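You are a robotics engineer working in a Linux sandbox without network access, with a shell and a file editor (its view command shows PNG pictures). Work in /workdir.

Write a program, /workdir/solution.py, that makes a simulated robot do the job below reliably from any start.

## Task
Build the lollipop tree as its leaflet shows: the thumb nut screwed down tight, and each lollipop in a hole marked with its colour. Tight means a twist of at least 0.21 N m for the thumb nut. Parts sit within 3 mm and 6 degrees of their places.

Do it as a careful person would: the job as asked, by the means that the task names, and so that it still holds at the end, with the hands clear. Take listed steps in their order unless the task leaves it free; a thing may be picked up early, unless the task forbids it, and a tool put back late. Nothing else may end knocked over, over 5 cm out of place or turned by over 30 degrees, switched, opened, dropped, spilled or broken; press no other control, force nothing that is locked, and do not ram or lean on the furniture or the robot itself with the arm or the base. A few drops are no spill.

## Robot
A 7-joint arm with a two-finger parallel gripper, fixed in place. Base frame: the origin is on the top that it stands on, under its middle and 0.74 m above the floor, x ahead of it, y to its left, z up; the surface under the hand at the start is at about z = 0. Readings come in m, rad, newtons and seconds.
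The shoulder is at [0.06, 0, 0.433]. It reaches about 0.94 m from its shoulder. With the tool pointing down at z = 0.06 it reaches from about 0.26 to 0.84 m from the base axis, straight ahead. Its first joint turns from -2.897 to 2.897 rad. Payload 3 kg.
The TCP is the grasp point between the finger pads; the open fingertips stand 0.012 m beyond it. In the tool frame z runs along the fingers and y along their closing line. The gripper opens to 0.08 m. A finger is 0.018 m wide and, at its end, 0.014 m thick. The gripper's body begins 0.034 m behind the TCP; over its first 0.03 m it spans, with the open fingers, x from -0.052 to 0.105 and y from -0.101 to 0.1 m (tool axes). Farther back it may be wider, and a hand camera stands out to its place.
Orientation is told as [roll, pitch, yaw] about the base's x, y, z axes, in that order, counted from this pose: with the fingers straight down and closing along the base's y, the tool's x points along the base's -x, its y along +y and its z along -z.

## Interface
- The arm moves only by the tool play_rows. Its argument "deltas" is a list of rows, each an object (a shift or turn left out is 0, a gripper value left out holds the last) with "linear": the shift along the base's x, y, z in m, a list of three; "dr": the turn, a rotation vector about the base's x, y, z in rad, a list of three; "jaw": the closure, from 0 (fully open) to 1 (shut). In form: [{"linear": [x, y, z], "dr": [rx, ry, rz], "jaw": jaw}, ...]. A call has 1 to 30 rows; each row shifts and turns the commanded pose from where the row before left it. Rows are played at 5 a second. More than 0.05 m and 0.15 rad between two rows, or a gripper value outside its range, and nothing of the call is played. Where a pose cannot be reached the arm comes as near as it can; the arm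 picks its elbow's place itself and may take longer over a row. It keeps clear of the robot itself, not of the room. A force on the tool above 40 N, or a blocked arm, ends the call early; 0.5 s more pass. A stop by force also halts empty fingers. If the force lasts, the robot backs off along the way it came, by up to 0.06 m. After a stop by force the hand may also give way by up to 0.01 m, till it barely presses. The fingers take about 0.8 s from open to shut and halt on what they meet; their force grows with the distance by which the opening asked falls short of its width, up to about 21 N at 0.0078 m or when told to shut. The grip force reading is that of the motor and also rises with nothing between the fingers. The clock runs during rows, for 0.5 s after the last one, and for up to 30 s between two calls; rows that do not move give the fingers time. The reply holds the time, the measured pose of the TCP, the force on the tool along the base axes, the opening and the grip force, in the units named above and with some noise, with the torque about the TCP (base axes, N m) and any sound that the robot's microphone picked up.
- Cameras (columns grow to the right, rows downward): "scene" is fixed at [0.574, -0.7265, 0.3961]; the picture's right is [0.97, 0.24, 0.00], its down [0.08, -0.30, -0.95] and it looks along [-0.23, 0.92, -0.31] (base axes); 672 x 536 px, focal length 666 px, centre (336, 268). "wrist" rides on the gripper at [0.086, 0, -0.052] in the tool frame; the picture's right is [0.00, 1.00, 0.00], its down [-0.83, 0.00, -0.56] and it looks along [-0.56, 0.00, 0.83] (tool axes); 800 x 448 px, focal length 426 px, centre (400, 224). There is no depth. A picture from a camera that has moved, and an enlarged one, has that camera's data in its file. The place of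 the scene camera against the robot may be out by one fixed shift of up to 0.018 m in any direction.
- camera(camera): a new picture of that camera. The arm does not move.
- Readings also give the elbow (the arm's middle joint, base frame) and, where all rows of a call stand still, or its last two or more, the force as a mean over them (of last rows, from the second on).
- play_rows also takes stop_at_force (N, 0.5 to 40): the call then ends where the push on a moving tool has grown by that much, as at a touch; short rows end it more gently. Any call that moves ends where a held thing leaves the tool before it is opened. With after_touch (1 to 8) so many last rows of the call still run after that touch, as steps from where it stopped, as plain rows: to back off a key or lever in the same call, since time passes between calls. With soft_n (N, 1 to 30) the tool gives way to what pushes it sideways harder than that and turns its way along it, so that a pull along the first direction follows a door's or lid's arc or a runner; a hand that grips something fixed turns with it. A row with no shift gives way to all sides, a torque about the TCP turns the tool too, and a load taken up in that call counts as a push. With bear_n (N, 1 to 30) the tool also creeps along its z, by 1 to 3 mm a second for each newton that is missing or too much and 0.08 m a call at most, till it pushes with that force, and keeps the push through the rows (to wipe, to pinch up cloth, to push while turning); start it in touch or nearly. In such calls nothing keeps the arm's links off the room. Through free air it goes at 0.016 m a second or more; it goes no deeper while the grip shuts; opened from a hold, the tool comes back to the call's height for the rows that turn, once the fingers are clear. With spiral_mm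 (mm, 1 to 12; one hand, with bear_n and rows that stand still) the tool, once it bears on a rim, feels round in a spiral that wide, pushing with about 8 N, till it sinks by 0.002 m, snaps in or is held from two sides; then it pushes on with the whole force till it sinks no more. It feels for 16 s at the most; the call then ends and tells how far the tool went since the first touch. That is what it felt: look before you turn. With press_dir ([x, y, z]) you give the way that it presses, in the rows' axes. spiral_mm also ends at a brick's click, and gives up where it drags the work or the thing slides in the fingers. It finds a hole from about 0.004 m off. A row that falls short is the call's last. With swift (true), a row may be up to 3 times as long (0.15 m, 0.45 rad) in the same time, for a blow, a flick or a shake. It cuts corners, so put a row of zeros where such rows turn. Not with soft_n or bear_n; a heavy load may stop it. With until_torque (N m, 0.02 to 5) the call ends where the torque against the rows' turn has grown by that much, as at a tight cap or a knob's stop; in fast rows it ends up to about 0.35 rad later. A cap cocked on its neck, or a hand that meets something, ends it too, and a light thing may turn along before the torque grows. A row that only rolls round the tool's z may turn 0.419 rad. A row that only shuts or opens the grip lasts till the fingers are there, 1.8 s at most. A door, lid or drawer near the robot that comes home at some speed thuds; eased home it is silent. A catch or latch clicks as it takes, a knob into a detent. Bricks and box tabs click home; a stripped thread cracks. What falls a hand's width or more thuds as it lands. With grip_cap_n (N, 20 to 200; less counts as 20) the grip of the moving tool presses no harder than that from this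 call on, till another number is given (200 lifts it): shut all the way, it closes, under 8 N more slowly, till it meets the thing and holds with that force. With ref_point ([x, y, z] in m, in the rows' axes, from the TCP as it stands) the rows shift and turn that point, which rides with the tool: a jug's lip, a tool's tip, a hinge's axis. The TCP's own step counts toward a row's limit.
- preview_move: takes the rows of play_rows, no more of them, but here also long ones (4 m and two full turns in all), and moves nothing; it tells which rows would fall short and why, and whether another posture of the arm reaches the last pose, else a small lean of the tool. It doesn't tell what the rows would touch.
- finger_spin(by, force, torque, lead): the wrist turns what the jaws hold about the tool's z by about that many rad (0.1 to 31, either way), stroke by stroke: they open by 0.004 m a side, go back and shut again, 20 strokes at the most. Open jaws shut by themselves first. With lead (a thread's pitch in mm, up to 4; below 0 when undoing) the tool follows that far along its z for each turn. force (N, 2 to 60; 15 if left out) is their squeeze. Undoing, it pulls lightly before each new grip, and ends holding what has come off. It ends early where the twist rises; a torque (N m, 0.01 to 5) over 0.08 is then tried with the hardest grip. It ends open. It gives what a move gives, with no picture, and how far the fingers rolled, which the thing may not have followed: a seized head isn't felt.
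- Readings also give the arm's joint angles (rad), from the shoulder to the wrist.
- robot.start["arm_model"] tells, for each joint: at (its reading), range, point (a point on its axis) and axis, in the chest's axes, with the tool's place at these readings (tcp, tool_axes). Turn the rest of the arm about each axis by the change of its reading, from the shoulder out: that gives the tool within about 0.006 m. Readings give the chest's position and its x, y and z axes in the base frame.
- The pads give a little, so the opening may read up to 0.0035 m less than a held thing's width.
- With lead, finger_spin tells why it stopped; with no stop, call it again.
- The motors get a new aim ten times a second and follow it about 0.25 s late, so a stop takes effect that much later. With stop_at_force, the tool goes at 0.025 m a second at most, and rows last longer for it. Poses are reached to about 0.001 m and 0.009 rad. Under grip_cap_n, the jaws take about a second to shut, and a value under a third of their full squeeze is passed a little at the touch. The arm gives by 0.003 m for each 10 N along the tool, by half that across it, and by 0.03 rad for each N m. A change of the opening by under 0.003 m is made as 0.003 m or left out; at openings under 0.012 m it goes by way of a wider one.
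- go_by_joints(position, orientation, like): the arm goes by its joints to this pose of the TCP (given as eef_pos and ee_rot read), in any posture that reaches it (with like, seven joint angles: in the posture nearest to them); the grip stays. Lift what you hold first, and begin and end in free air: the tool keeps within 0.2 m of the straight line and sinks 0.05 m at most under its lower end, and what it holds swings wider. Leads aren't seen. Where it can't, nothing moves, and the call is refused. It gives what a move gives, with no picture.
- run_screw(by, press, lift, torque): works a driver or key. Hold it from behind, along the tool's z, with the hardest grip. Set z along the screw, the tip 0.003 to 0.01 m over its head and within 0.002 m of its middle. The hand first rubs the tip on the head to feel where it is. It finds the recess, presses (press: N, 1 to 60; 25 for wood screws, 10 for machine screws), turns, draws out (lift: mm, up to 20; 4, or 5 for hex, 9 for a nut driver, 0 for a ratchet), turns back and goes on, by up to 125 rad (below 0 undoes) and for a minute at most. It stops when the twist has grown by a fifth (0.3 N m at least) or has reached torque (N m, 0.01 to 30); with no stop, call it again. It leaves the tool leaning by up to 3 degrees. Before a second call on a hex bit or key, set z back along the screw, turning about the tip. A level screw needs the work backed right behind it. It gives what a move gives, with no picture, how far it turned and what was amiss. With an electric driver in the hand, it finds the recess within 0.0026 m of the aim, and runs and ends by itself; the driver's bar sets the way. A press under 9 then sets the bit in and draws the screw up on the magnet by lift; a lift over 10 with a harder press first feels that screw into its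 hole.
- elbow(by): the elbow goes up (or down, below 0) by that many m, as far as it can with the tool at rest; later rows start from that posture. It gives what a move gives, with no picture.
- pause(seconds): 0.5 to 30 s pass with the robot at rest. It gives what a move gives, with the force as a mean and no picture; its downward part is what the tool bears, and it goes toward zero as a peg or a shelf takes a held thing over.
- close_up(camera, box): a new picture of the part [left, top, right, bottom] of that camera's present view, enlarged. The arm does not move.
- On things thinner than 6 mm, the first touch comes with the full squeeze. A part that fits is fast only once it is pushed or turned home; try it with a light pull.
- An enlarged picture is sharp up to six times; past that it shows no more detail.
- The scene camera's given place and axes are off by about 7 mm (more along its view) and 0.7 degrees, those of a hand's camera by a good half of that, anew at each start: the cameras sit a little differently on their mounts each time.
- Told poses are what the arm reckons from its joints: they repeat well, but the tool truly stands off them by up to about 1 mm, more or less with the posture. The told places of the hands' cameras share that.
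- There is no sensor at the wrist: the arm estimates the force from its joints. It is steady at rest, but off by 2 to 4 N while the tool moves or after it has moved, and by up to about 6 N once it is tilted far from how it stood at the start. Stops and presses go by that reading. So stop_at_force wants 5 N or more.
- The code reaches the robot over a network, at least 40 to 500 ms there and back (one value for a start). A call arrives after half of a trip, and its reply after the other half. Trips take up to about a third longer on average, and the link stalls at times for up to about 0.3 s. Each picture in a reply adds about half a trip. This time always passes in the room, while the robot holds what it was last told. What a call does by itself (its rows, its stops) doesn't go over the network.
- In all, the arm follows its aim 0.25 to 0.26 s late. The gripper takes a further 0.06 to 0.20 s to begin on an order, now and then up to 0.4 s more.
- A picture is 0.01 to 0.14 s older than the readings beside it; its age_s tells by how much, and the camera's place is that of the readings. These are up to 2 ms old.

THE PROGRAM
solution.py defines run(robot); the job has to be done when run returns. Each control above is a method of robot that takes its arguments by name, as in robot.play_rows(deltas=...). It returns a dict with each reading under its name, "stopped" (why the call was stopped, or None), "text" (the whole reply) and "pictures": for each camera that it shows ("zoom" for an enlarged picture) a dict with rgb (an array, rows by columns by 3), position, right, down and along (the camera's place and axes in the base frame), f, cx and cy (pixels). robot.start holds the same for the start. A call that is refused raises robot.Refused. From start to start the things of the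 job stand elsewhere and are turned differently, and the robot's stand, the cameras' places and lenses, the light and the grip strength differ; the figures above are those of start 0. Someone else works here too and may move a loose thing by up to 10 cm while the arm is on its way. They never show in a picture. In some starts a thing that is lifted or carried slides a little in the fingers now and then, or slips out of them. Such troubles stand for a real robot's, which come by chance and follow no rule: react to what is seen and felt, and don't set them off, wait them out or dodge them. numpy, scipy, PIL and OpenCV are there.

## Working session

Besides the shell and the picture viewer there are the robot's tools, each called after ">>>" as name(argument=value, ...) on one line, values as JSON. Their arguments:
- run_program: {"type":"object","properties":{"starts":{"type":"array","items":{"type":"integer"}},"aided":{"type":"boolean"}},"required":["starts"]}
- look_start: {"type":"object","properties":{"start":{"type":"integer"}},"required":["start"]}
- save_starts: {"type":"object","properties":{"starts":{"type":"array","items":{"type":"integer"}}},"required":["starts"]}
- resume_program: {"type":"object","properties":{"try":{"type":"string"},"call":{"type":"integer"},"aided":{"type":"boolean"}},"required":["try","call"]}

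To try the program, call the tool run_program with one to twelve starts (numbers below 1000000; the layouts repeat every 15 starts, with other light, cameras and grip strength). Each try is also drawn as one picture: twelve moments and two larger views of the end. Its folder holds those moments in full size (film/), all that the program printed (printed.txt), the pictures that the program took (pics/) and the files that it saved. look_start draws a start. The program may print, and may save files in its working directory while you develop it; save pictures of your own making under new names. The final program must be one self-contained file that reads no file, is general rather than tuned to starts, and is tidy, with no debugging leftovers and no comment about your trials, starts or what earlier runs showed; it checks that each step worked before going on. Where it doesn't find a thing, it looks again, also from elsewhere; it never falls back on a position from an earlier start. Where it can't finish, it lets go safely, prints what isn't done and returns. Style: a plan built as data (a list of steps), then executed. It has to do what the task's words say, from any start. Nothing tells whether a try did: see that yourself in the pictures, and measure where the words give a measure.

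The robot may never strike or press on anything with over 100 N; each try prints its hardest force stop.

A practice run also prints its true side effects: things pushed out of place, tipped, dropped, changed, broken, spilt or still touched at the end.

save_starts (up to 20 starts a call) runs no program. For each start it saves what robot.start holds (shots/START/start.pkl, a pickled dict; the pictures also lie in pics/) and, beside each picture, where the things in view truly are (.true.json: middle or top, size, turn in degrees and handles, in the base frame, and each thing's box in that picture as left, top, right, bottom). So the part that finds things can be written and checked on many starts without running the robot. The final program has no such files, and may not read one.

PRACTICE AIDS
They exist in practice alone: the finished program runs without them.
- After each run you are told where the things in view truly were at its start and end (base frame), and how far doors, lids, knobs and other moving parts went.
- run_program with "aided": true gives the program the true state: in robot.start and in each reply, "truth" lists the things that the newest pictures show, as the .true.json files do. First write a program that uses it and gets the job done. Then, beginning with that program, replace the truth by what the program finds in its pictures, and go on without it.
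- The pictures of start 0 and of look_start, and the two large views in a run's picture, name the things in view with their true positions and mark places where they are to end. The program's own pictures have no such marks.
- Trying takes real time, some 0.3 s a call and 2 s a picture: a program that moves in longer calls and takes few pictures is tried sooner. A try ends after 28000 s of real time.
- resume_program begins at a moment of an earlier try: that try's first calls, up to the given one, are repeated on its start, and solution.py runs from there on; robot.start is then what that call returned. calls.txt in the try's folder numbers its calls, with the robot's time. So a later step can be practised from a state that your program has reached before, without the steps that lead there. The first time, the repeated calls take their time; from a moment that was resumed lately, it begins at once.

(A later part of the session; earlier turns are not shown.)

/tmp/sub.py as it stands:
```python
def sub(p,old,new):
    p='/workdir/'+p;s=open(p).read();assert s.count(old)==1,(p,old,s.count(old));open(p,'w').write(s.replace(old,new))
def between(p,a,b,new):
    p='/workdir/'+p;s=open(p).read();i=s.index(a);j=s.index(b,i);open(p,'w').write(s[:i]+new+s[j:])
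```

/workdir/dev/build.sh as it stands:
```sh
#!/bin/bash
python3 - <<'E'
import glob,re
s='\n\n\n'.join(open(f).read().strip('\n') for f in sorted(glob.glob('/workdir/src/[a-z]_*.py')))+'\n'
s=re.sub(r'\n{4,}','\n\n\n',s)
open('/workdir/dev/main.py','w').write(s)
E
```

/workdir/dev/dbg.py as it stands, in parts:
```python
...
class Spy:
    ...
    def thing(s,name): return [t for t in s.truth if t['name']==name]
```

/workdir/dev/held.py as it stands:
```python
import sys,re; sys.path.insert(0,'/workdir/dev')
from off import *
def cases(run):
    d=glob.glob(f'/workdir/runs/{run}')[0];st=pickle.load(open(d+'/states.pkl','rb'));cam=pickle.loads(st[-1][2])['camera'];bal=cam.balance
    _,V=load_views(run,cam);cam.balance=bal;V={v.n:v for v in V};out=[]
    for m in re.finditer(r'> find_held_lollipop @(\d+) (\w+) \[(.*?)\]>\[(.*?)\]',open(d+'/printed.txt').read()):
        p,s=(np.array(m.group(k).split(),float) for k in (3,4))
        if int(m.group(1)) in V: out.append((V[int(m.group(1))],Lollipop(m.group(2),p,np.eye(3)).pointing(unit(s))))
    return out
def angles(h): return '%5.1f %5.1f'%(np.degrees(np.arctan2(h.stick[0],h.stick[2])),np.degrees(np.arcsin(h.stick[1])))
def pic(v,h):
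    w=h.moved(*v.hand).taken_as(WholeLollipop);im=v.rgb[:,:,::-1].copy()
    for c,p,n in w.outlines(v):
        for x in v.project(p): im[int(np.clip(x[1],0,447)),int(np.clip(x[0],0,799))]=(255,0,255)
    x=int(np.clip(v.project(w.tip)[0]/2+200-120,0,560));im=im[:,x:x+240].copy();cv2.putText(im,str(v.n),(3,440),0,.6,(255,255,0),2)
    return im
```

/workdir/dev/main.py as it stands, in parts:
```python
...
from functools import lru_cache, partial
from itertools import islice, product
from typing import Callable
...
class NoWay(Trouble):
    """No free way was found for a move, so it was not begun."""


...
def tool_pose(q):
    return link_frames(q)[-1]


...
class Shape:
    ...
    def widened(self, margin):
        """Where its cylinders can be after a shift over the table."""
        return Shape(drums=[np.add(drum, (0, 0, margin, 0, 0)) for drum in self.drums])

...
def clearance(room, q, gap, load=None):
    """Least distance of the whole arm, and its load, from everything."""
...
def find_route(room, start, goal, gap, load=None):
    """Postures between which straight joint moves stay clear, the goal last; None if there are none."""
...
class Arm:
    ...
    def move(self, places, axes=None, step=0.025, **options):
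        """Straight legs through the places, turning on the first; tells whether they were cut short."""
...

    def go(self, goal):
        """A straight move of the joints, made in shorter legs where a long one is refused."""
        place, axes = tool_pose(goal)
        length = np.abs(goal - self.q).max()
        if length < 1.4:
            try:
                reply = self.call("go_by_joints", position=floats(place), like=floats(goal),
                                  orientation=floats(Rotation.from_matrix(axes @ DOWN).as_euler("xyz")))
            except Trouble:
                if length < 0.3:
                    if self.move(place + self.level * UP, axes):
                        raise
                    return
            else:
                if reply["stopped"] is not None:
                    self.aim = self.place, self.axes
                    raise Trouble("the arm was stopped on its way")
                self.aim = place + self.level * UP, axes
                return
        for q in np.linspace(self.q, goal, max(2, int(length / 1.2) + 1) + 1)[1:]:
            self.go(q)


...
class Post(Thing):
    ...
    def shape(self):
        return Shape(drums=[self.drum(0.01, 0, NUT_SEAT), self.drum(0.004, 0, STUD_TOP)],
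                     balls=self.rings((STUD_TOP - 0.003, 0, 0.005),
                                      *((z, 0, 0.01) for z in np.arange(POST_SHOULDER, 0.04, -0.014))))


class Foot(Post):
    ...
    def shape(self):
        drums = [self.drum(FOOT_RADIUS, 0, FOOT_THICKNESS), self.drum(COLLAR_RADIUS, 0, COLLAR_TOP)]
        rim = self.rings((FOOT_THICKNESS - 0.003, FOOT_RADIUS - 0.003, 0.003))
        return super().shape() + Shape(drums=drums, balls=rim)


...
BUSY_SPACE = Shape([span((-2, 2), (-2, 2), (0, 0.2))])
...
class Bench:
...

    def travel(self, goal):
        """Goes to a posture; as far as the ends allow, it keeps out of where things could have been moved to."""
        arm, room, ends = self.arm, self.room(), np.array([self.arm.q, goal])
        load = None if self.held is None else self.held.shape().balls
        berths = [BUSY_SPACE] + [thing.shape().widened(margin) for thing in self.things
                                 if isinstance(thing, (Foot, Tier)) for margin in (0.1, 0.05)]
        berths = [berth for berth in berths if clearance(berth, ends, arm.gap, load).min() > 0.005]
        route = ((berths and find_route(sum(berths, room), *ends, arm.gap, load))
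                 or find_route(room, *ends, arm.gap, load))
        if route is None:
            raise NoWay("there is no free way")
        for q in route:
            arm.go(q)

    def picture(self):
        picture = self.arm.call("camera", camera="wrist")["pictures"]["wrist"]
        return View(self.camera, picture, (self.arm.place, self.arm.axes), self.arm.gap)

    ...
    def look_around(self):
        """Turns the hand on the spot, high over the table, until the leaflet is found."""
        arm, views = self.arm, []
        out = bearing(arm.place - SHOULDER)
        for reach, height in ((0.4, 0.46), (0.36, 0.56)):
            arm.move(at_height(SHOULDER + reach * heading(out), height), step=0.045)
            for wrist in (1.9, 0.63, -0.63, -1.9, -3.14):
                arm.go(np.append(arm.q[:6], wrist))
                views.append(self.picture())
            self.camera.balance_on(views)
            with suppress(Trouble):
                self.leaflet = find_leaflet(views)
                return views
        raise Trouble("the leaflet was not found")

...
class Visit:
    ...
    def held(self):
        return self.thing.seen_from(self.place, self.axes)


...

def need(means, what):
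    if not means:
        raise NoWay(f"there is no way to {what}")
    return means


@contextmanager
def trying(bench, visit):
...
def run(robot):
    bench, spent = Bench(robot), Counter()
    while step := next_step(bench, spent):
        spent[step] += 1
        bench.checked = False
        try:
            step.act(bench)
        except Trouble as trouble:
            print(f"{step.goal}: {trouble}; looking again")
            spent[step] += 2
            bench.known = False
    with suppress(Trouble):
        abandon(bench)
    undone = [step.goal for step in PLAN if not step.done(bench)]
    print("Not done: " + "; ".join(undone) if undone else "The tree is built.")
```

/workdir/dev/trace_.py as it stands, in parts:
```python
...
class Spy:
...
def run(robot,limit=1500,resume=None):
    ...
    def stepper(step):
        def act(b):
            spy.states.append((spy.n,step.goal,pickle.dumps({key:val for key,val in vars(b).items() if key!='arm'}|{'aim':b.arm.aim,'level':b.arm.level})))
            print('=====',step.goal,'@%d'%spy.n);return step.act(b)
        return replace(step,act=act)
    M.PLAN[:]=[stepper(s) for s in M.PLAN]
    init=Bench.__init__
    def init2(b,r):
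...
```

```bash
cd /workdir/dev; python3 - <<'EOF'
from sub import *
sub('src/c_robot.py','''    def go(self, goal):
        """A straight move of the joints, made in shorter legs where a long one is refused."""
        place, axes = tool_pose(goal)
        length = np.abs(goal - self.q).max()
''','''    def go(self, start, goal):
        """A straight move of the joints, made in shorter legs where a long one is refused."""
        place, axes = tool_pose(goal)
        length = np.abs(goal - start).max()
''')
sub('src/c_robot.py','''        for q in np.linspace(self.q, goal, max(2, int(length / 1.2) + 1) + 1)[1:]:
            self.go(q)''','''        for leg in pairwise(np.linspace(start, goal, max(2, int(length / 1.2) + 1) + 1)):
            self.go(*leg)''')
sub('src/a_head.py','import islice, product','import islice, pairwise, product')
sub('src/g_bench.py','arm.go(np.append(arm.q[:6], wrist))','arm.go(arm.q, np.append(arm.q[:6], wrist))')
between('src/g_bench.py','    def travel(self, goal):','    def picture(self):','''    def route(self, goal):
        """Postures on the way to a goal; as far as the ends allow, it keeps out of where things could be moved to."""
        arm, room, ends = self.arm, self.room(), np.array([self.arm.q, goal])
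        load = None if self.held is None else self.held.shape().balls
        berths = [BUSY_SPACE] + [thing.shape().widened(margin) for thing in self.things
                                 if isinstance(thing, (Foot, Tier)) for margin in (0.1, 0.05)]
        berths = [berth for berth in berths if clearance(berth, ends, arm.gap, load).min() > 0.005]
        return ((berths and find_route(sum(berths, room), *ends, arm.gap, load))
                or need(find_route(room, *ends, arm.gap, load), "get there"))

    def travel(self, goal):
        """Goes to a posture, and plans anew where the arm takes another posture than the planned one on the way."""
        route, plans = self.route(goal), 1
        while route:
            q = route.pop(0)
            self.arm.go(self.arm.q, q)
            if route and plans < 4 and np.abs(self.arm.q - q).max() > 0.4:
                route, plans = self.route(goal), plans + 1

''')
sub('src/i_hand.py','''def need(means, what):
    if not means:
        raise NoWay(f"there is no way to {what}")
    return means


''','')
sub('src/a_head.py','''    """No free way was found for a move, so it was not begun."""
''','''    """No free way was found for a move."""


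def need(means, what):
    if not means:
        raise NoWay(f"there is no way to {what}")
    return means
''')
EOF
grep -n "zip(\(\w*\), \1\[1:\])" ../src/*.py; grep -n "\.go(" *.py | grep -v "^main\|^good"; ./build.sh; python3 lint.py | grep -v patches; awk 'length>120' main.py; grep -n "=====\|< press_down\|> put_tip_in\|< put_tip_in\|< find_held" ../runs/039_start63/printed.txt | cut -c1-150 | tail -80
```

```text
../src/b_arm.py:382:            for i, j in zip(chain, chain[1:]):
../src/b_arm.py:389:                return [q for i, j in zip(chain, chain[1:]) for q in edges[i, j] + [nodes[j]]]
../src/h_plan.py:190:        between = np.vstack([np.linspace(a, b, int(norm(b - a) / 0.007) + 2) for a, b in zip(corners, corners[1:])])
unused tops ['run']
dups []
shadow move ['shift']
shadow shifted ['shift']
shadow follow_tree ['shift']
undefined []
558:< press_down 0.017 0.0s
563:< press_down 0.0171 0.0s
569:< press_down 0.017 0.0s
574:< press_down 0.017 0.0s
581:< press_down 0.0169 0.0s
587:< press_down 0.0165 0.0s
592:< press_down 0.0161 0.0s
597:< press_down 0.016 0.0s
604:< press_down 0.0158 0.0s
606:< put_tip_in False 0.2s
618:< find_held_lollipop green [-0.0002 -0.0009  0.007 ]>[0.492 0.53  0.691] 0.3s
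627:< find_held_lollipop green [-0.0002 -0.0006  0.0072]>[0.532 0.515 0.672] 0.3s
632:> put_tip_in @333 [ 0.4301 -0.1989  0.1151]
636:< press_down -0.0003 0.0s
637:< put_tip_in True 0.0s
644:===== green lollipop 4 in its hole @338
673:===== green lollipop 4 in its hole @352
691:< find_held_lollipop green [-0.001  -0.0007  0.003 ]>[0.826 0.006 0.564] 0.3s
703:< find_held_lollipop green [-0.0015 -0.0006  0.0023]>[0.833 0.004 0.553] 0.3s
708:> put_tip_in @369 [ 0.4737 -0.1654  0.1147]
712:< press_down 0.017 0.0s
718:< press_down 0.0171 0.0s
723:< press_down 0.0001 0.0s
724:< put_tip_in True 0.1s
731:===== red lollipop 1 in its hole @381
748:< find_held_lollipop red [ 0.     -0.0008  0.0031]>[0.819 0.005 0.574] 0.2s
758:< find_held_lollipop red [-0.0003 -0.0007  0.0033]>[0.824 0.003 0.567] 0.4s
763:> put_tip_in @395 [ 0.3913 -0.0976  0.0546]
769:< press_down 0.0148 0.0s
774:< press_down -0.0005 0.0s
775:< put_tip_in True 0.1s
782:===== red lollipop 2 in its hole @405
802:< find_held_lollipop red [-0.0009 -0.0007  0.0029]>[0.83  0.002 0.558] 0.2s
815:< find_held_lollipop red [-0.0008 -0.0007  0.0031]>[ 0.828 -0.001  0.561] 0.3s
820:> put_tip_in @425 [ 0.3728 -0.2061  0.0546]
824:< press_down -0.0005 0.0s
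825:< put_tip_in True 0.0s
832:===== red lollipop 3 in its hole @430
851:< find_held_lollipop red [-0.0004 -0.0007  0.0032]>[0.82  0.005 0.572] 0.2s
863:< find_held_lollipop red [-0.0005 -0.0007  0.0034]>[0.822 0.004 0.57 ] 0.3s
868:> put_tip_in @448 [ 0.4985 -0.1151  0.0543]
873:< press_down -0.0001 0.0s
874:< put_tip_in True 0.1s
881:===== red lollipop 4 in its hole @454
899:< find_held_lollipop red [-0.0029 -0.0008  0.0045]>[0.822 0.005 0.569] 0.2s
909:< find_held_lollipop red [-0.0027 -0.0007  0.0051]>[0.795 0.003 0.606] 0.2s
914:> put_tip_in @469 [ 0.4809 -0.2224  0.0549]
918:< press_down -0.0009 0.0s
919:< put_tip_in True 0.0s
926:===== yellow lollipop 1 in its hole @474
943:< find_held_lollipop yellow [-0.003  -0.0006  0.005 ]>[0.635 0.001 0.772] 0.3s
954:< find_held_lollipop yellow [-0.003  -0.0004  0.0053]>[ 0.645 -0.     0.765] 0.5s
959:> put_tip_in @489 [ 0.3603 -0.1482  0.0547]
965:< press_down -0.0005 0.0s
966:< put_tip_in True 0.1s
973:===== yellow lollipop 2 in its hole @496
991:< find_held_lollipop yellow [-0.004  -0.0007  0.0041]>[0.823 0.003 0.568] 0.2s
1002:< find_held_lollipop yellow [-0.0036 -0.001   0.0039]>[0.819 0.007 0.574] 0.3s
1007:> put_tip_in @512 [ 0.4485 -0.0844  0.054 ]
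1012:< press_down 0.0165 0.0s
1017:< press_down 0.0145 0.0s
1022:< press_down 0.0166 0.0s
1027:< press_down -0.0004 0.0s
1028:< put_tip_in True 0.1s
1035:===== yellow lollipop 3 in its hole @527
1064:===== yellow lollipop 3 in its hole @541
1080:< find_held_lollipop yellow [-0.0006 -0.0007  0.0032]>[0.826 0.006 0.564] 0.2s
1090:< find_held_lollipop yellow [ 0.0015 -0.0006  0.0068]>[0.815 0.002 0.579] 0.4s
1099:< find_held_lollipop yellow [ 0.0015 -0.0006  0.0069]>[ 0.807 -0.001  0.59 ] 0.3s
1104:> put_tip_in @559 [ 0.4238 -0.2361  0.0549]
1110:< press_down -0.0009 0.0s
1111:< put_tip_in True 0.1s
1118:===== yellow lollipop 4 in its hole @566
1145:===== yellow lollipop 4 in its hole @579
1164:< find_held_lollipop yellow [-0.0011 -0.0007  0.0021]>[0.826 0.01  0.563] 0.2s
1175:< find_held_lollipop yellow [-0.001  -0.0007  0.0018]>[0.828 0.009 0.561] 0.3s
1180:> put_tip_in @596 [ 0.5122 -0.1726  0.0545]
1185:< press_down 0.0004 0.0s
1186:< put_tip_in True 0.1s
1193:===== the tree looked over @602
```

```bash
cd /workdir/dev; sed -n 515,640p ../runs/039_start63/printed.txt | cut -c1-170; cat g5.py; cat tips.py
```

```text
> pick_for_planting @267 green
< pick_for_planting green [0.4665 0.1277 0.0129] c3.8 gap42 a44 f24 off[0 0 7] legs1/1 1.6s
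> take @267 green [0.4665 0.1277 0.0129] c3.8 gap42 a44 f24 off[0 0 7] legs1/1
> approach @267 green [0.4665 0.1277 0.0129] c3.8 gap42 a44 f24 off[0 0 7] legs1/1
   # 268 play_rows {'rows': 1, 'jaw': 0.47} t692 [ 0.5127 -0.1423  0.2144] F [-0.9 -0.8  0.6] g 0.0418 
   # 269 go_by_joints {} t695 [ 0.6414 -0.1099  0.3401] F [ 0.2 -0.4  2.6] g 0.0418 
   # 270 go_by_joints {} t698 [0.4177 0.1279 0.3136] F [ 0.3 -0.5  0.3] g 0.0418 
   # 271 go_by_joints {} t700 [0.4182 0.1282 0.0727] F [-1.7 -1.5  0.6] g 0.0418 
   # 272 camera
> look_again @272 green [0.4665 0.1277 0.0129]>[ 0.875 -0.465 -0.136]
< look_again green [0.4667 0.1278 0.0129]>[ 0.873 -0.469 -0.136] 0.0s
   # 273 play_rows {'stop_at_force': 8, 'rows': 3} t704 [0.4615 0.1281 0.0189] F [-1.7 -1.2  2.3] g 0.0418 
< approach green [0.4667 0.1278 0.0129]>[ 0.873 -0.469 -0.136] 0.6s
   # 274 play_rows {'rows': 1, 'jaw': 1.0} t705 [0.4617 0.128  0.019 ] F [-2.4  0.5  0.1] g 0.0257 
   # 275 play_rows {'rows': 5} t707 [0.4618 0.1273 0.0993] F [-0.2  0.1  0. ] g 0.0257 
   # 276 camera
> find_held_lollipop @276 green [0.0004 0.     0.0075]>[0.635 0.41  0.654]
< find_held_lollipop green [-0.0002 -0.0009  0.0067]>[0.645 0.418 0.64 ] 0.2s
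> carry @276
   # 277 go_by_joints {} t710 [ 0.6364 -0.0052  0.2418] F [-1.1  0.2  1.1] g 0.0257 
   # 278 go_by_joints {} t712 [ 0.5971 -0.1727  0.2393] F [-1.9  1.3  1.6] g 0.0257 
   # 279 go_by_joints {} t714 [ 0.4859 -0.2592  0.2155] F [-0.2 -2.1  1. ] g 0.0257 
   # 280 go_by_joints {} t716 [ 0.4079 -0.2422  0.1999] F [ 0.  -2.5  2.2] g 0.0257 
   # 281 go_by_joints {} t718 [ 0.4315 -0.2037  0.228 ] F [-2.8 -1.9 -0.2] g 0.0257 
< carry green [ 0.4308 -0.1986  0.179 ] c0.4 gap42 a45 f24 off[ 0 -1  7] legs1/1 0.4s
   # 282 camera
   # 283 play_rows {'stop_at_force': 8, 'rows': 1} t720 [ 0.4315 -0.2041  0.2098] F [-0.9 -2.5  2.3] g 0.0257 
   # 284 camera
> find_held_lollipop @284 green [-0.0002 -0.0009  0.0067]>[0.645 0.418 0.64 ]
< find_held_lollipop green [-0.0001 -0.001   0.0067]>[0.644 0.421 0.639] 0.3s
> follow_tree @284 small tier [ 0.4375 -0.1612  0.095 ] yaw34.7 tilt0.0
> look_again @284 small tier [ 0.4375 -0.1612  0.095 ] yaw34.7 tilt0.0 0.006 ; 0.003 ; 0.0015
< look_again small tier [ 0.437  -0.1596  0.0953] yaw35.4 tilt0.0 0.0s
< follow_tree small tier [ 0.437  -0.1596  0.0953] yaw35.4 tilt0.0 0.0s
> put_tip_in @284 [ 0.4306 -0.1971  0.1148]
   # 285 play_rows {'rows': 1} t721 [ 0.4315 -0.2023  0.2063] F [-0.9 -1.   1.1] g 0.0253 
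> press_down @285 [ 0.4315 -0.2023  0.1831] 0.0015
   # 286 play_rows {'stop_at_force': 10, 'rows': 20} t724 [ 0.4324 -0.2026  0.2009] F [-0.1 -2.7  0.2] g 0.0253 stopped in row 8: the force on the tool changed by as much
< press_down 0.0173 0.0s
   # 287 play_rows {'rows': 1} t725 [ 0.4313 -0.2028  0.2085] F [ 0.5 -0.8 -0.4] g 0.0253 
   # 288 play_rows {'rows': 1} t726 [ 0.4306 -0.2016  0.2069] F [-1.3 -1.3  0.9] g 0.0253 
> press_down @288 [ 0.4306 -0.2016  0.1831] 0.0015
   # 289 play_rows {'stop_at_force': 10, 'rows': 20} t728 [ 0.4315 -0.2023  0.2006] F [-1.  -2.9  0. ] g 0.0253 stopped in row 8: the force on the tool changed by as much
< press_down 0.017 0.0s
   # 290 play_rows {'rows': 1} t729 [ 0.4311 -0.2014  0.2084] F [ 0.3 -0.7 -1.7] g 0.0253 
   # 291 play_rows {'rows': 1} t730 [ 0.4324 -0.2043  0.2067] F [-1.1 -0.4 -0.8] g 0.0253 
> press_down @291 [ 0.4324 -0.2043  0.1831] 0.0015
   # 292 play_rows {'stop_at_force': 10, 'rows': 20} t732 [ 0.433  -0.205   0.2007] F [ 0.2 -0.5  1.4] g 0.0253 stopped in row 8: the force on the tool changed by as much
< press_down 0.0171 0.0s
   # 293 play_rows {'rows': 1} t733 [ 0.4325 -0.2041  0.2091] F [-1.  -2.2 -0.8] g 0.0253 
   # 294 play_rows {'rows': 2} t734 [ 0.4296 -0.2021  0.2062] F [ 0.7 -3.5  0.7] g 0.0253 
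   # 295 play_rows {'rows': 1} t736 [ 0.43   -0.2014  0.2044] F [-2.1 -2.8 -1.3] g 0.0253 
> press_down @295 [ 0.43   -0.2014  0.1831] 0.0015
   # 296 play_rows {'stop_at_force': 10, 'rows': 19} t738 [ 0.4306 -0.2013  0.2006] F [-2.  -3.1  1.3] g 0.0251 stopped in row 6: the force on the tool changed by as much
< press_down 0.017 0.0s
   # 297 play_rows {'rows': 1} t739 [ 0.4304 -0.2009  0.2082] F [-1.6 -1.9  0. ] g 0.0251 
   # 298 play_rows {'rows': 1} t740 [ 0.4313 -0.2041  0.2073] F [-0.6  0.1 -1. ] g 0.0251 
> press_down @298 [ 0.4313 -0.2041  0.1831] 0.0015
   # 299 play_rows {'stop_at_force': 10, 'rows': 20} t742 [ 0.432  -0.2048  0.2006] F [-1.4 -1.5  0.6] g 0.0251 stopped in row 8: the force on the tool changed by as much
< press_down 0.017 0.0s
   # 300 play_rows {'rows': 1} t743 [ 0.431  -0.2042  0.2082] F [-1.  -1.4 -0.6] g 0.0251 
   # 301 play_rows {'rows': 1} t744 [ 0.4313 -0.2028  0.2065] F [-0.9 -1.3 -0.3] g 0.0251 
   # 302 play_rows {'rows': 1} t745 [ 0.4314 -0.2042  0.2045] F [-0.3 -0.3  0.2] g 0.0251 
   # 303 play_rows {'rows': 1} t746 [ 0.4314 -0.2031  0.2035] F [ 0.  -0.8  0.2] g 0.0251 
> press_down @303 [ 0.4314 -0.2031  0.1831] 0.0015
   # 304 play_rows {'stop_at_force': 10, 'rows': 18} t748 [ 0.4319 -0.2039  0.2005] F [-0.1 -2.   1.5] g 0.0251 stopped in row 6: the force on the tool changed by as much
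< press_down 0.0169 0.0s
   # 305 play_rows {'rows': 1} t749 [ 0.4306 -0.203   0.2082] F [ 0.4 -1.  -0.4] g 0.0251 
   # 306 play_rows {'rows': 1} t750 [ 0.4296 -0.2008  0.2066] F [-1.2 -2.5 -0.2] g 0.0251 
   # 307 play_rows {'rows': 1} t751 [ 0.4294 -0.1999  0.2048] F [-1.4 -2.3  1.4] g 0.0251 
> press_down @307 [ 0.4294 -0.1999  0.1831] 0.0015
   # 308 play_rows {'stop_at_force': 10, 'rows': 19} t753 [ 0.4306 -0.2002  0.2001] F [-1.  -2.5  0.4] g 0.0251 stopped in row 7: the force on the tool changed by as much
< press_down 0.0165 0.0s
   # 309 play_rows {'rows': 1} t754 [ 0.4298 -0.2001  0.2079] F [-1.4 -1.5 -1.1] g 0.0251 
   # 310 play_rows {'rows': 1} t755 [ 0.4301 -0.2032  0.2067] F [-1.4 -0.7 -0.1] g 0.0251 
> press_down @310 [ 0.4301 -0.2032  0.1831] 0.0015
   # 311 play_rows {'stop_at_force': 10, 'rows': 20} t757 [ 0.431  -0.2039  0.1997] F [-1.  -2.8  1.6] g 0.0251 stopped in row 8: the force on the tool changed by as much
< press_down 0.0161 0.0s
   # 312 play_rows {'rows': 1} t758 [ 0.43   -0.2024  0.2076] F [-0.9 -1.7 -3.8] g 0.0251 
   # 313 play_rows {'rows': 1} t759 [ 0.4288 -0.201   0.2062] F [-0.6 -2.5 -0.2] g 0.0251 
> press_down @313 [ 0.4288 -0.201   0.1831] 0.0015
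   # 314 play_rows {'stop_at_force': 10, 'rows': 20} t762 [ 0.4292 -0.202   0.1996] F [-0.7 -0.9  2.7] g 0.0249 stopped in row 8: the force on the tool changed by as much
< press_down 0.016 0.0s
   # 315 play_rows {'rows': 1} t763 [ 0.4284 -0.201   0.2075] F [-0.6 -1.9 -0.9] g 0.0249 
   # 316 play_rows {'rows': 2} t764 [ 0.4346 -0.2031  0.2064] F [-2.5 -2.2 -0.4] g 0.0249 
   # 317 play_rows {'rows': 1} t765 [ 0.4341 -0.2044  0.2048] F [-0.5 -1.9  0.3] g 0.0249 
   # 318 play_rows {'rows': 1} t766 [ 0.4341 -0.2039  0.2029] F [ 0.  -0.4  1. ] g 0.0249 
> press_down @318 [ 0.4341 -0.2039  0.1831] 0.0015
   # 319 play_rows {'stop_at_force': 10, 'rows': 18} t770 [ 0.4344 -0.2047  0.1994] F [-1.5 -1.8  1. ] g 0.0249 stopped in row 6: the force on the tool changed by as much
< press_down 0.0158 0.0s
   # 320 play_rows {'rows': 1} t771 [ 0.434  -0.2034  0.2073] F [-0.4 -2.2  0.8] g 0.0249 
< put_tip_in False 0.2s
   # 321 play_rows {'rows': 2} t772 [ 0.4308 -0.2033  0.2279] F [-1.2 -2.5 -1.2] g 0.0249 
> carry @321
   # 322 go_by_joints {} t775 [ 0.3105 -0.2901  0.2383] F [ 0.  -1.2 -0.1] g 0.0249 
   # 323 go_by_joints {} t778 [ 0.371  -0.3553  0.1503] F [-0.8  0.1  0. ] g 0.0249 
   # 324 go_by_joints {} t780 [ 0.4247 -0.4978  0.3219] F [-1.   0.7  1.9] g 0.0249 
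   # 325 go_by_joints {} t782 [ 0.4257 -0.1996  0.2278] F [-0.5 -2.6  0.9] g 0.0249 
< carry green [ 0.4306 -0.1971  0.179 ] c1.5 gap42 a45 f24 off[ 0 -1  7] legs1/1 0.9s
   # 326 camera
   # 327 play_rows {'stop_at_force': 8, 'rows': 1} t784 [ 0.4256 -0.1997  0.2093] F [ 0.2 -1.6  2.2] g 0.0249 
   # 328 camera
> find_held_lollipop @328 green [-0.0001 -0.001   0.0067]>[0.644 0.421 0.639]
< find_held_lollipop green [-0.0002 -0.0009  0.007 ]>[0.492 0.53  0.691] 0.3s
   # 329 play_rows {'rows': 1} t786 [ 0.426  -0.1995  0.2284] F [-1.6  0.1 -1.1] g 0.0249 
> carry @329
   # 330 go_by_joints {} t788 [ 0.4252 -0.1988  0.2282] F [-1.5 -1.8 -1.2] g 0.0249 
< carry green [ 0.4306 -0.1971  0.179 ] c1.4 gap42 a35 f31 off[ 0 -1  7] legs1/1 0.1s
   # 331 camera
   # 332 play_rows {'stop_at_force': 8, 'rows': 1} t790 [ 0.4255 -0.1991  0.2094] F [0.3 0.2 1.5] g 0.0249 
   # 333 camera
> find_held_lollipop @333 green [-0.0002 -0.0009  0.007 ]>[0.492 0.53  0.691]
< find_held_lollipop green [-0.0002 -0.0006  0.0072]>[0.532 0.515 0.672] 0.3s
> follow_tree @333 small tier [ 0.437  -0.1596  0.095 ] yaw35.4 tilt0.0
> look_again @333 small tier [ 0.437  -0.1596  0.095 ] yaw35.4 tilt0.0 0.006 ; 0.003 ; 0.0015
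< look_again small tier [ 0.4366 -0.1614  0.0956] yaw35.3 tilt0.0 0.0s
< follow_tree small tier [ 0.4366 -0.1614  0.0956] yaw35.3 tilt0.0 0.0s
> put_tip_in @333 [ 0.4301 -0.1989  0.1151]
   # 334 play_rows {'rows': 1} t791 [ 0.4257 -0.1973  0.2078] F [-1.9  0.6  2.6] g 0.0249 
> press_down @334 [ 0.4257 -0.1973  0.184 ] 0.0015
   # 335 play_rows {'stop_at_force': 10, 'rows': 20} t796 [ 0.4266 -0.1977  0.1842] F [-0.4 -1.6  0.4] g 0.0249 stopped in row 20: the force on the tool changed by as muc
< press_down -0.0003 0.0s
< put_tip_in True 0.0s
> let_go @335 green [ 0.4306 -0.1971  0.179 ] c1.4 gap42 a35 f31 off[ 0 -1  7] legs1/1 green [ 0.4301 -0.1989  0.1796]>[ 0.  0. -1.]
   # 336 play_rows {'rows': 1, 'jaw': 0.47} t797 [ 0.4257 -0.1973  0.1836] F [-0.1 -1.1  0.7] g 0.0418 
   # 337 play_rows {'rows': 4} t799 [ 0.38   -0.2196  0.2323] F [-0.5 -1.9  0. ] g 0.0418 
import sys; sys.path.insert(0,'/workdir/dev')
from off import *
run=sys.argv[1];cam,V=load_views(run);V={v.n:v for v in V}
ns=[int(a) for a in sys.argv[2:]]
ims=[]
for n in ns:
    im=V[n].rgb[:,:,::-1].copy();cv2.putText(im,str(n),(5,30),0,1,(255,0,255),2);ims.append(im)
sheet(ims,2,scale=.8 if len(ims)>1 else 1)
import sys; sys.path.insert(0,'/workdir/dev')
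from held import *
import main as M
C=[c for r in sys.argv[1:] for c in cases(r)];ims=[]
for v,h in C:
    try: g=find_held_lollipop([v],h)
    except Trouble as t: print(v.n,t);g=h
    f=g.moved(*v.hand);p=v.project(f.tip)
    x,y=np.meshgrid(np.arange(-20,20,.4),np.arange(-20,30,.4));im=np.uint8(np.clip(lookup(v.rgb,p+np.stack([x,y],-1))[:,:,::-1]*1.2,0,255))
    e=f.taken_as(WholeLollipop).outlines(v)[-1][1][-6:]
    for q in (v.project(e)-p+20)/.4: cv2.circle(im,(int(q[0]),int(q[1])),1,(255,0,255),-1)
    cv2.putText(im,'%d %.2f'%(v.n,M.DEBUG[-1] if hasattr(M,'DEBUG') else 0),(3,120),0,.45,(255,255,0),1);cv2.putText(im,angles(g),(0,12),0,.42,(255,0,0),1);ims.append(im)
sheet(ims,13)
```

```bash
cd /workdir/dev; python3 - <<'EOF'
from sub import *
sub('src/b_arm.py',"            for i, j in zip(chain, chain[1:]):","            for i, j in pairwise(chain):")
sub('src/b_arm.py',"for i, j in zip(chain, chain[1:]) for q","for i, j in pairwise(chain) for q")
sub('src/h_plan.py',"zip(corners, corners[1:])","pairwise(corners)")
sub('src/j_steps.py',"""        except Trouble as trouble:
            print(f"{step.goal}""","""        except (Trouble, ValueError, IndexError, cv2.error) as trouble:  # a fit can fail on too poor a picture
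            print(f"{step.goal}""")
sub('dev/trace_.py',"""            print('=====',step.goal,'@%d'%spy.n);return step.act(b)""","""            print('=====',step.goal,'@%d'%spy.n)
            try: return step.act(b)
            except Trouble: raise
            except Exception: traceback.print_exc(file=sys.stdout);raise""")
EOF
./build.sh; python3 lint.py | grep -v patches; awk 'length>120' main.py; cat fake.py | head -60; export OMP_NUM_THREADS=1 OPENBLAS_NUM_THREADS=1; time python3 sim.py 0 8 | tail
```

```text
unused tops ['run']
dups []
shadow move ['shift']
shadow shifted ['shift']
shadow follow_tree ['shift']
undefined []
"""kinematic stand-in for the robot, for testing motion planning offline"""
import sys; sys.path.insert(0,'/workdir/dev')
from main import *
import pickle
class Fake:
    class Refused(Exception): pass
    def __init__(s,n):
        s.start=pickle.load(open(f'/workdir/shots/{n}/start.pkl','rb'));s.q=np.array(s.start['joint angles']);s.gap=.08;s.trace=[s.q];s.n=0
    def reply(s):
        s.n+=1;p,R=tool_pose(s.q);s.trace.append(s.q)
        return {'eef_pos':p,'ee_rot':Rotation.from_matrix(R@DOWN).as_euler('xyz'),'joint angles':s.q,'finger_gap':s.gap,'ft_force':[0,0,0],'stopped':None,'text':''}
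    def go_by_joints(s,position,orientation,like): s.q=np.array(like);return s.reply()
    def play_rows(s,deltas,**k):
        p,R=tool_pose(s.q)
        for r in deltas:
            p=p+r.get('linear',0);R=turned(r.get('dr',(0,0,0)))@R;q=settle(s.q,p,R)
            if q is None: print('   FAKE out of reach',p);return s.reply()|{'text':'out of reach'}
            s.q=q
            if 'jaw' in r:s.gap=.08*(1-r['jaw'])
        return s.reply()
    def camera(s,camera): return {'pictures':s.start['pictures']}
The tree is built.
8 ok shift 6 surv 0 high 6 worst 0.921 slide 0 noway 0 calls 233 84s
real	1m25.378s
user	1m16.652s
sys	0m8.544s
```

```bash
cd /workdir/dev; awk '/# 36[0-9] /,/# 375 /' ../runs/039_start68/printed.txt | cut -c1-170 | head -50; echo; awk '/# 35[0-9] /,/# 378 /' ../runs/039_start65/printed.txt | cut -c1-170 | head -70
```

```text
   # 360 play_rows {'stop_at_force': 8, 'rows': 1} t1027 [ 0.4651 -0.0939  0.1456] F [-2.8 -2.5  1.4] g 0.0251 
   # 361 camera
> find_held_lollipop @361 red [-0.0036 -0.0003  0.0067]>[0.705 0.523 0.48 ]
< find_held_lollipop red [-0.0045 -0.0002  0.0073]>[0.72  0.517 0.463] 0.4s
> follow_tree @361 large tier [ 0.4081 -0.0307  0.035 ] yaw40.7 tilt0.0
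> look_again @361 large tier [ 0.4081 -0.0307  0.035 ] yaw40.7 tilt0.0 0.006 ; 0.003 ; 0.0015
< look_again large tier [ 0.4084 -0.0309  0.0353] yaw40.7 tilt0.0 0.1s
< follow_tree large tier [ 0.4084 -0.0309  0.0353] yaw40.7 tilt0.0 0.1s
> put_tip_in @361 [ 0.4586 -0.0893  0.0548]
   # 362 play_rows {'rows': 1} t1029 [ 0.4631 -0.0938  0.1434] F [-2.  -2.1  1.1] g 0.0251 
   # 363 play_rows {'rows': 1} t1031 [ 0.4644 -0.0933  0.1409] F [-2.5 -3.1  0.5] g 0.0251 
   # 364 play_rows {'rows': 1} t1032 [ 0.4632 -0.0936  0.1397] F [-1.7 -4.   1.1] g 0.0251 
> press_down @364 [ 0.4632 -0.0936  0.1195] 0.0015
   # 365 play_rows {'stop_at_force': 10, 'rows': 17} t1037 [ 0.4636 -0.0933  0.1196] F [-2.  -3.6  2.9] g 0.0251 stopped in row 17: the force on the tool changed by as mu
< press_down -0.0003 0.0s
< put_tip_in True 0.1s
> let_go @365 red [ 0.4583 -0.0891  0.119 ] c0.0 gap42 a55 f31 off[-4  0  7] legs1/1 red [ 0.4586 -0.0893  0.1193]>[ 0.  0. -1.]
   # 366 play_rows {'rows': 1, 'jaw': 0.47} t1038 [ 0.4626 -0.0936  0.1194] F [-2.  -3.7  2.2] g 0.042 
   # 367 play_rows {'rows': 4} t1040 [ 0.5008 -0.1417  0.1533] F [-2.8  0.  -0.1] g 0.042 
   # 368 camera
> look_again @368 red [ 0.4586 -0.0893  0.1193]>[ 0.  0. -1.] 0.01 ; 0.006 ; 0.003 ; 0.0015
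< look_again red [ 0.4578 -0.0888  0.1187]>[ 0.  0. -1.] 0.1s
===== red lollipop 4 in its hole @368
> pick_for_planting @368 red
> make_room_for @368
> shift @368 red [0.3947 0.3785 0.0129] c1.2 gap42 a105 f15 off[0 0 7] legs1/1
> take @368 red [0.3947 0.3785 0.0129] c1.2 gap42 a105 f15 off[0 0 7] legs1/1
> approach @368 red [0.3947 0.3785 0.0129] c1.2 gap42 a105 f15 off[0 0 7] legs1/1
   # 369 play_rows {'rows': 1, 'jaw': 0.47} t1048 [ 0.5007 -0.1414  0.1532] F [-2.7  0.1 -0.2] g 0.042 
red lollipop 4 in its hole: there is no free way; looking again
===== the parts found @369
> abandon @369
   # 370 play_rows {'rows': 7} t1069 [ 0.5005 -0.1413  0.3134] F [-1.  -0.6  0.4] g 0.042 
> survey @370
   # 371 go_by_joints {} t1072 [ 0.4556 -0.1349  0.3186] F [ 0.2 -1.9  0.5] g 0.042 
   # 372 go_by_joints {} t1075 [ 0.4066 -0.1335  0.3356] F [ 1.5 -0.5 -0.5] g 0.042 
   # 373 go_by_joints {} t1078 [ 0.3594 -0.1252  0.3486] F [-0.3 -1.8  0.9] g 0.042 
   # 374 camera
   # 375 go_by_joints {} t1082 [0.3647 0.0309 0.3154] F [-0.4 -3.1 -0.3] g 0.042 

   # 350 play_rows {'rows': 1, 'jaw': 0.47} t910 [ 0.4997 -0.0644  0.1194] F [ 1.7 -2.2  2.2] g 0.0426 
   # 351 play_rows {'rows': 4} t911 [ 0.5349 -0.1128  0.1555] F [ 0.2 -0.4  2. ] g 0.0426 
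   # 352 camera
> look_again @352 red [ 0.5014 -0.0572  0.1191]>[ 0.  0. -1.] 0.01 ; 0.006 ; 0.003 ; 0.0015
< look_again red [ 0.4981 -0.0596  0.1183]>[ 0.  0. -1.] 0.0s
===== red lollipop 4 in its hole @352
> pick_for_planting @352 red
< pick_for_planting red [ 0.2918 -0.0992  0.0129] c3.7 gap42 a54 f24 off[0 0 7] legs1/1 0.9s
> take @352 red [ 0.2918 -0.0992  0.0129] c3.7 gap42 a54 f24 off[0 0 7] legs1/1
> approach @352 red [ 0.2918 -0.0992  0.0129] c3.7 gap42 a54 f24 off[0 0 7] legs1/1
   # 353 play_rows {'rows': 1, 'jaw': 0.47} t915 [ 0.5349 -0.1125  0.1555] F [ 0.3 -0.3  1.9] g 0.0426 
   # 354 go_by_joints {} t918 [ 0.4156 -0.2546  0.1214] F [-0.7  0.8  1.9] g 0.0426 
   # 355 go_by_joints {} t920 [ 0.3553 -0.3365  0.1335] F [-0.4  1.7  2.9] g 0.0426 
   # 356 go_by_joints {} t922 [ 0.3094 -0.31    0.1331] F [-0.8  2.7  2.4] g 0.0426 
   # 357 go_by_joints {} t924 [ 0.2216 -0.1941  0.1242] F [-0.5  1.6  2.4] g 0.0426 
   # 358 go_by_joints {} t926 [ 0.2691 -0.0755  0.083 ] F [-1.2  0.8  0.4] g 0.0426 
   # 359 camera
> look_again @359 red [ 0.2918 -0.0992  0.0129]>[ 0.518 -0.845 -0.135]
< look_again red [ 0.2919 -0.0983  0.0129]>[ 0.524 -0.841 -0.135] 0.0s
   # 360 play_rows {'stop_at_force': 8, 'rows': 3} t930 [ 0.2899 -0.0967  0.0201] F [-0.7  1.3  0.6] g 0.0426 
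< approach red [ 0.2919 -0.0983  0.0129]>[ 0.524 -0.841 -0.135] 1.0s
   # 361 play_rows {'rows': 1, 'jaw': 1.0} t932 [ 0.2897 -0.0966  0.02  ] F [-0.9  1.2  0.6] g 0.0258 
   # 362 play_rows {'rows': 5} t934 [ 0.2895 -0.096   0.1002] F [-0.1  2.1  0.4] g 0.0258 
   # 363 camera
> find_held_lollipop @363 red [-0.0001 -0.      0.0068]>[0.74  0.406 0.536]
< find_held_lollipop red [-0.0002 -0.0004  0.0069]>[0.755 0.406 0.515] 0.3s
> carry @363
   # 364 go_by_joints {} t943 [ 0.2893 -0.0963  0.3407] F [0.3 1.4 0.2] g 0.0255 
   # 365 go_by_joints REFUSED it found no way there; nothing moved
   # 366 go_by_joints {} t945 [ 0.5271 -0.1191  0.4611] F [-0.7  1.2 -0.1] g 0.0255 
   # 367 go_by_joints {} t948 [ 0.6497 -0.1997  0.5298] F [-0.8  1.6  1.1] g 0.0255 
   # 368 go_by_joints {} t951 [ 0.7063 -0.1107  0.3498] F [-0.4  1.3  2.2] g 0.0251 
   # 369 go_by_joints {} t952 [0.5223 0.0481 0.1676] F [ 0.  -0.8  3. ] g 0.0251 
< carry red [0.5165 0.0506 0.119 ] c1.9 gap36 a55 f23 off[0 0 7] legs2/1 1.1s
   # 370 camera
   # 371 play_rows {'stop_at_force': 8, 'rows': 1} t954 [0.5229 0.0479 0.1493] F [ 1.7 -0.8  2.5] g 0.0251 
   # 372 camera
> find_held_lollipop @372 red [-0.0002 -0.0004  0.0069]>[0.755 0.406 0.515]
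< find_held_lollipop red [-0.0001 -0.0003  0.0073]>[0.73  0.486 0.481] 0.3s
   # 373 play_rows {'rows': 1} t957 [0.5214 0.0481 0.168 ] F [1.1 0.  3. ] g 0.0251 
> carry @373
red lollipop 4 in its hole: there is no way to fit the red lollipop; looking again
===== the parts found @373
> put_down @373
   # 374 go_by_joints {} t961 [ 0.6268 -0.0197  0.2049] F [0.8 1.1 1.8] g 0.0251 
   # 375 go_by_joints {} t963 [ 0.6105 -0.1331  0.1677] F [0.9 0.6 2. ] g 0.0247 
   # 376 go_by_joints {} t965 [ 0.5702 -0.243   0.1335] F [-0.6  1.   1.6] g 0.0247 
   # 377 go_by_joints {} t967 [ 0.5068 -0.3446  0.1007] F [-0.5  0.5  1.8] g 0.0247 
   # 378 play_rows {'stop_at_force': 8, 'rows': 4} t971 [ 0.5069 -0.3442  0.0216] F [0.5 1.  1. ] g 0.0247 
```

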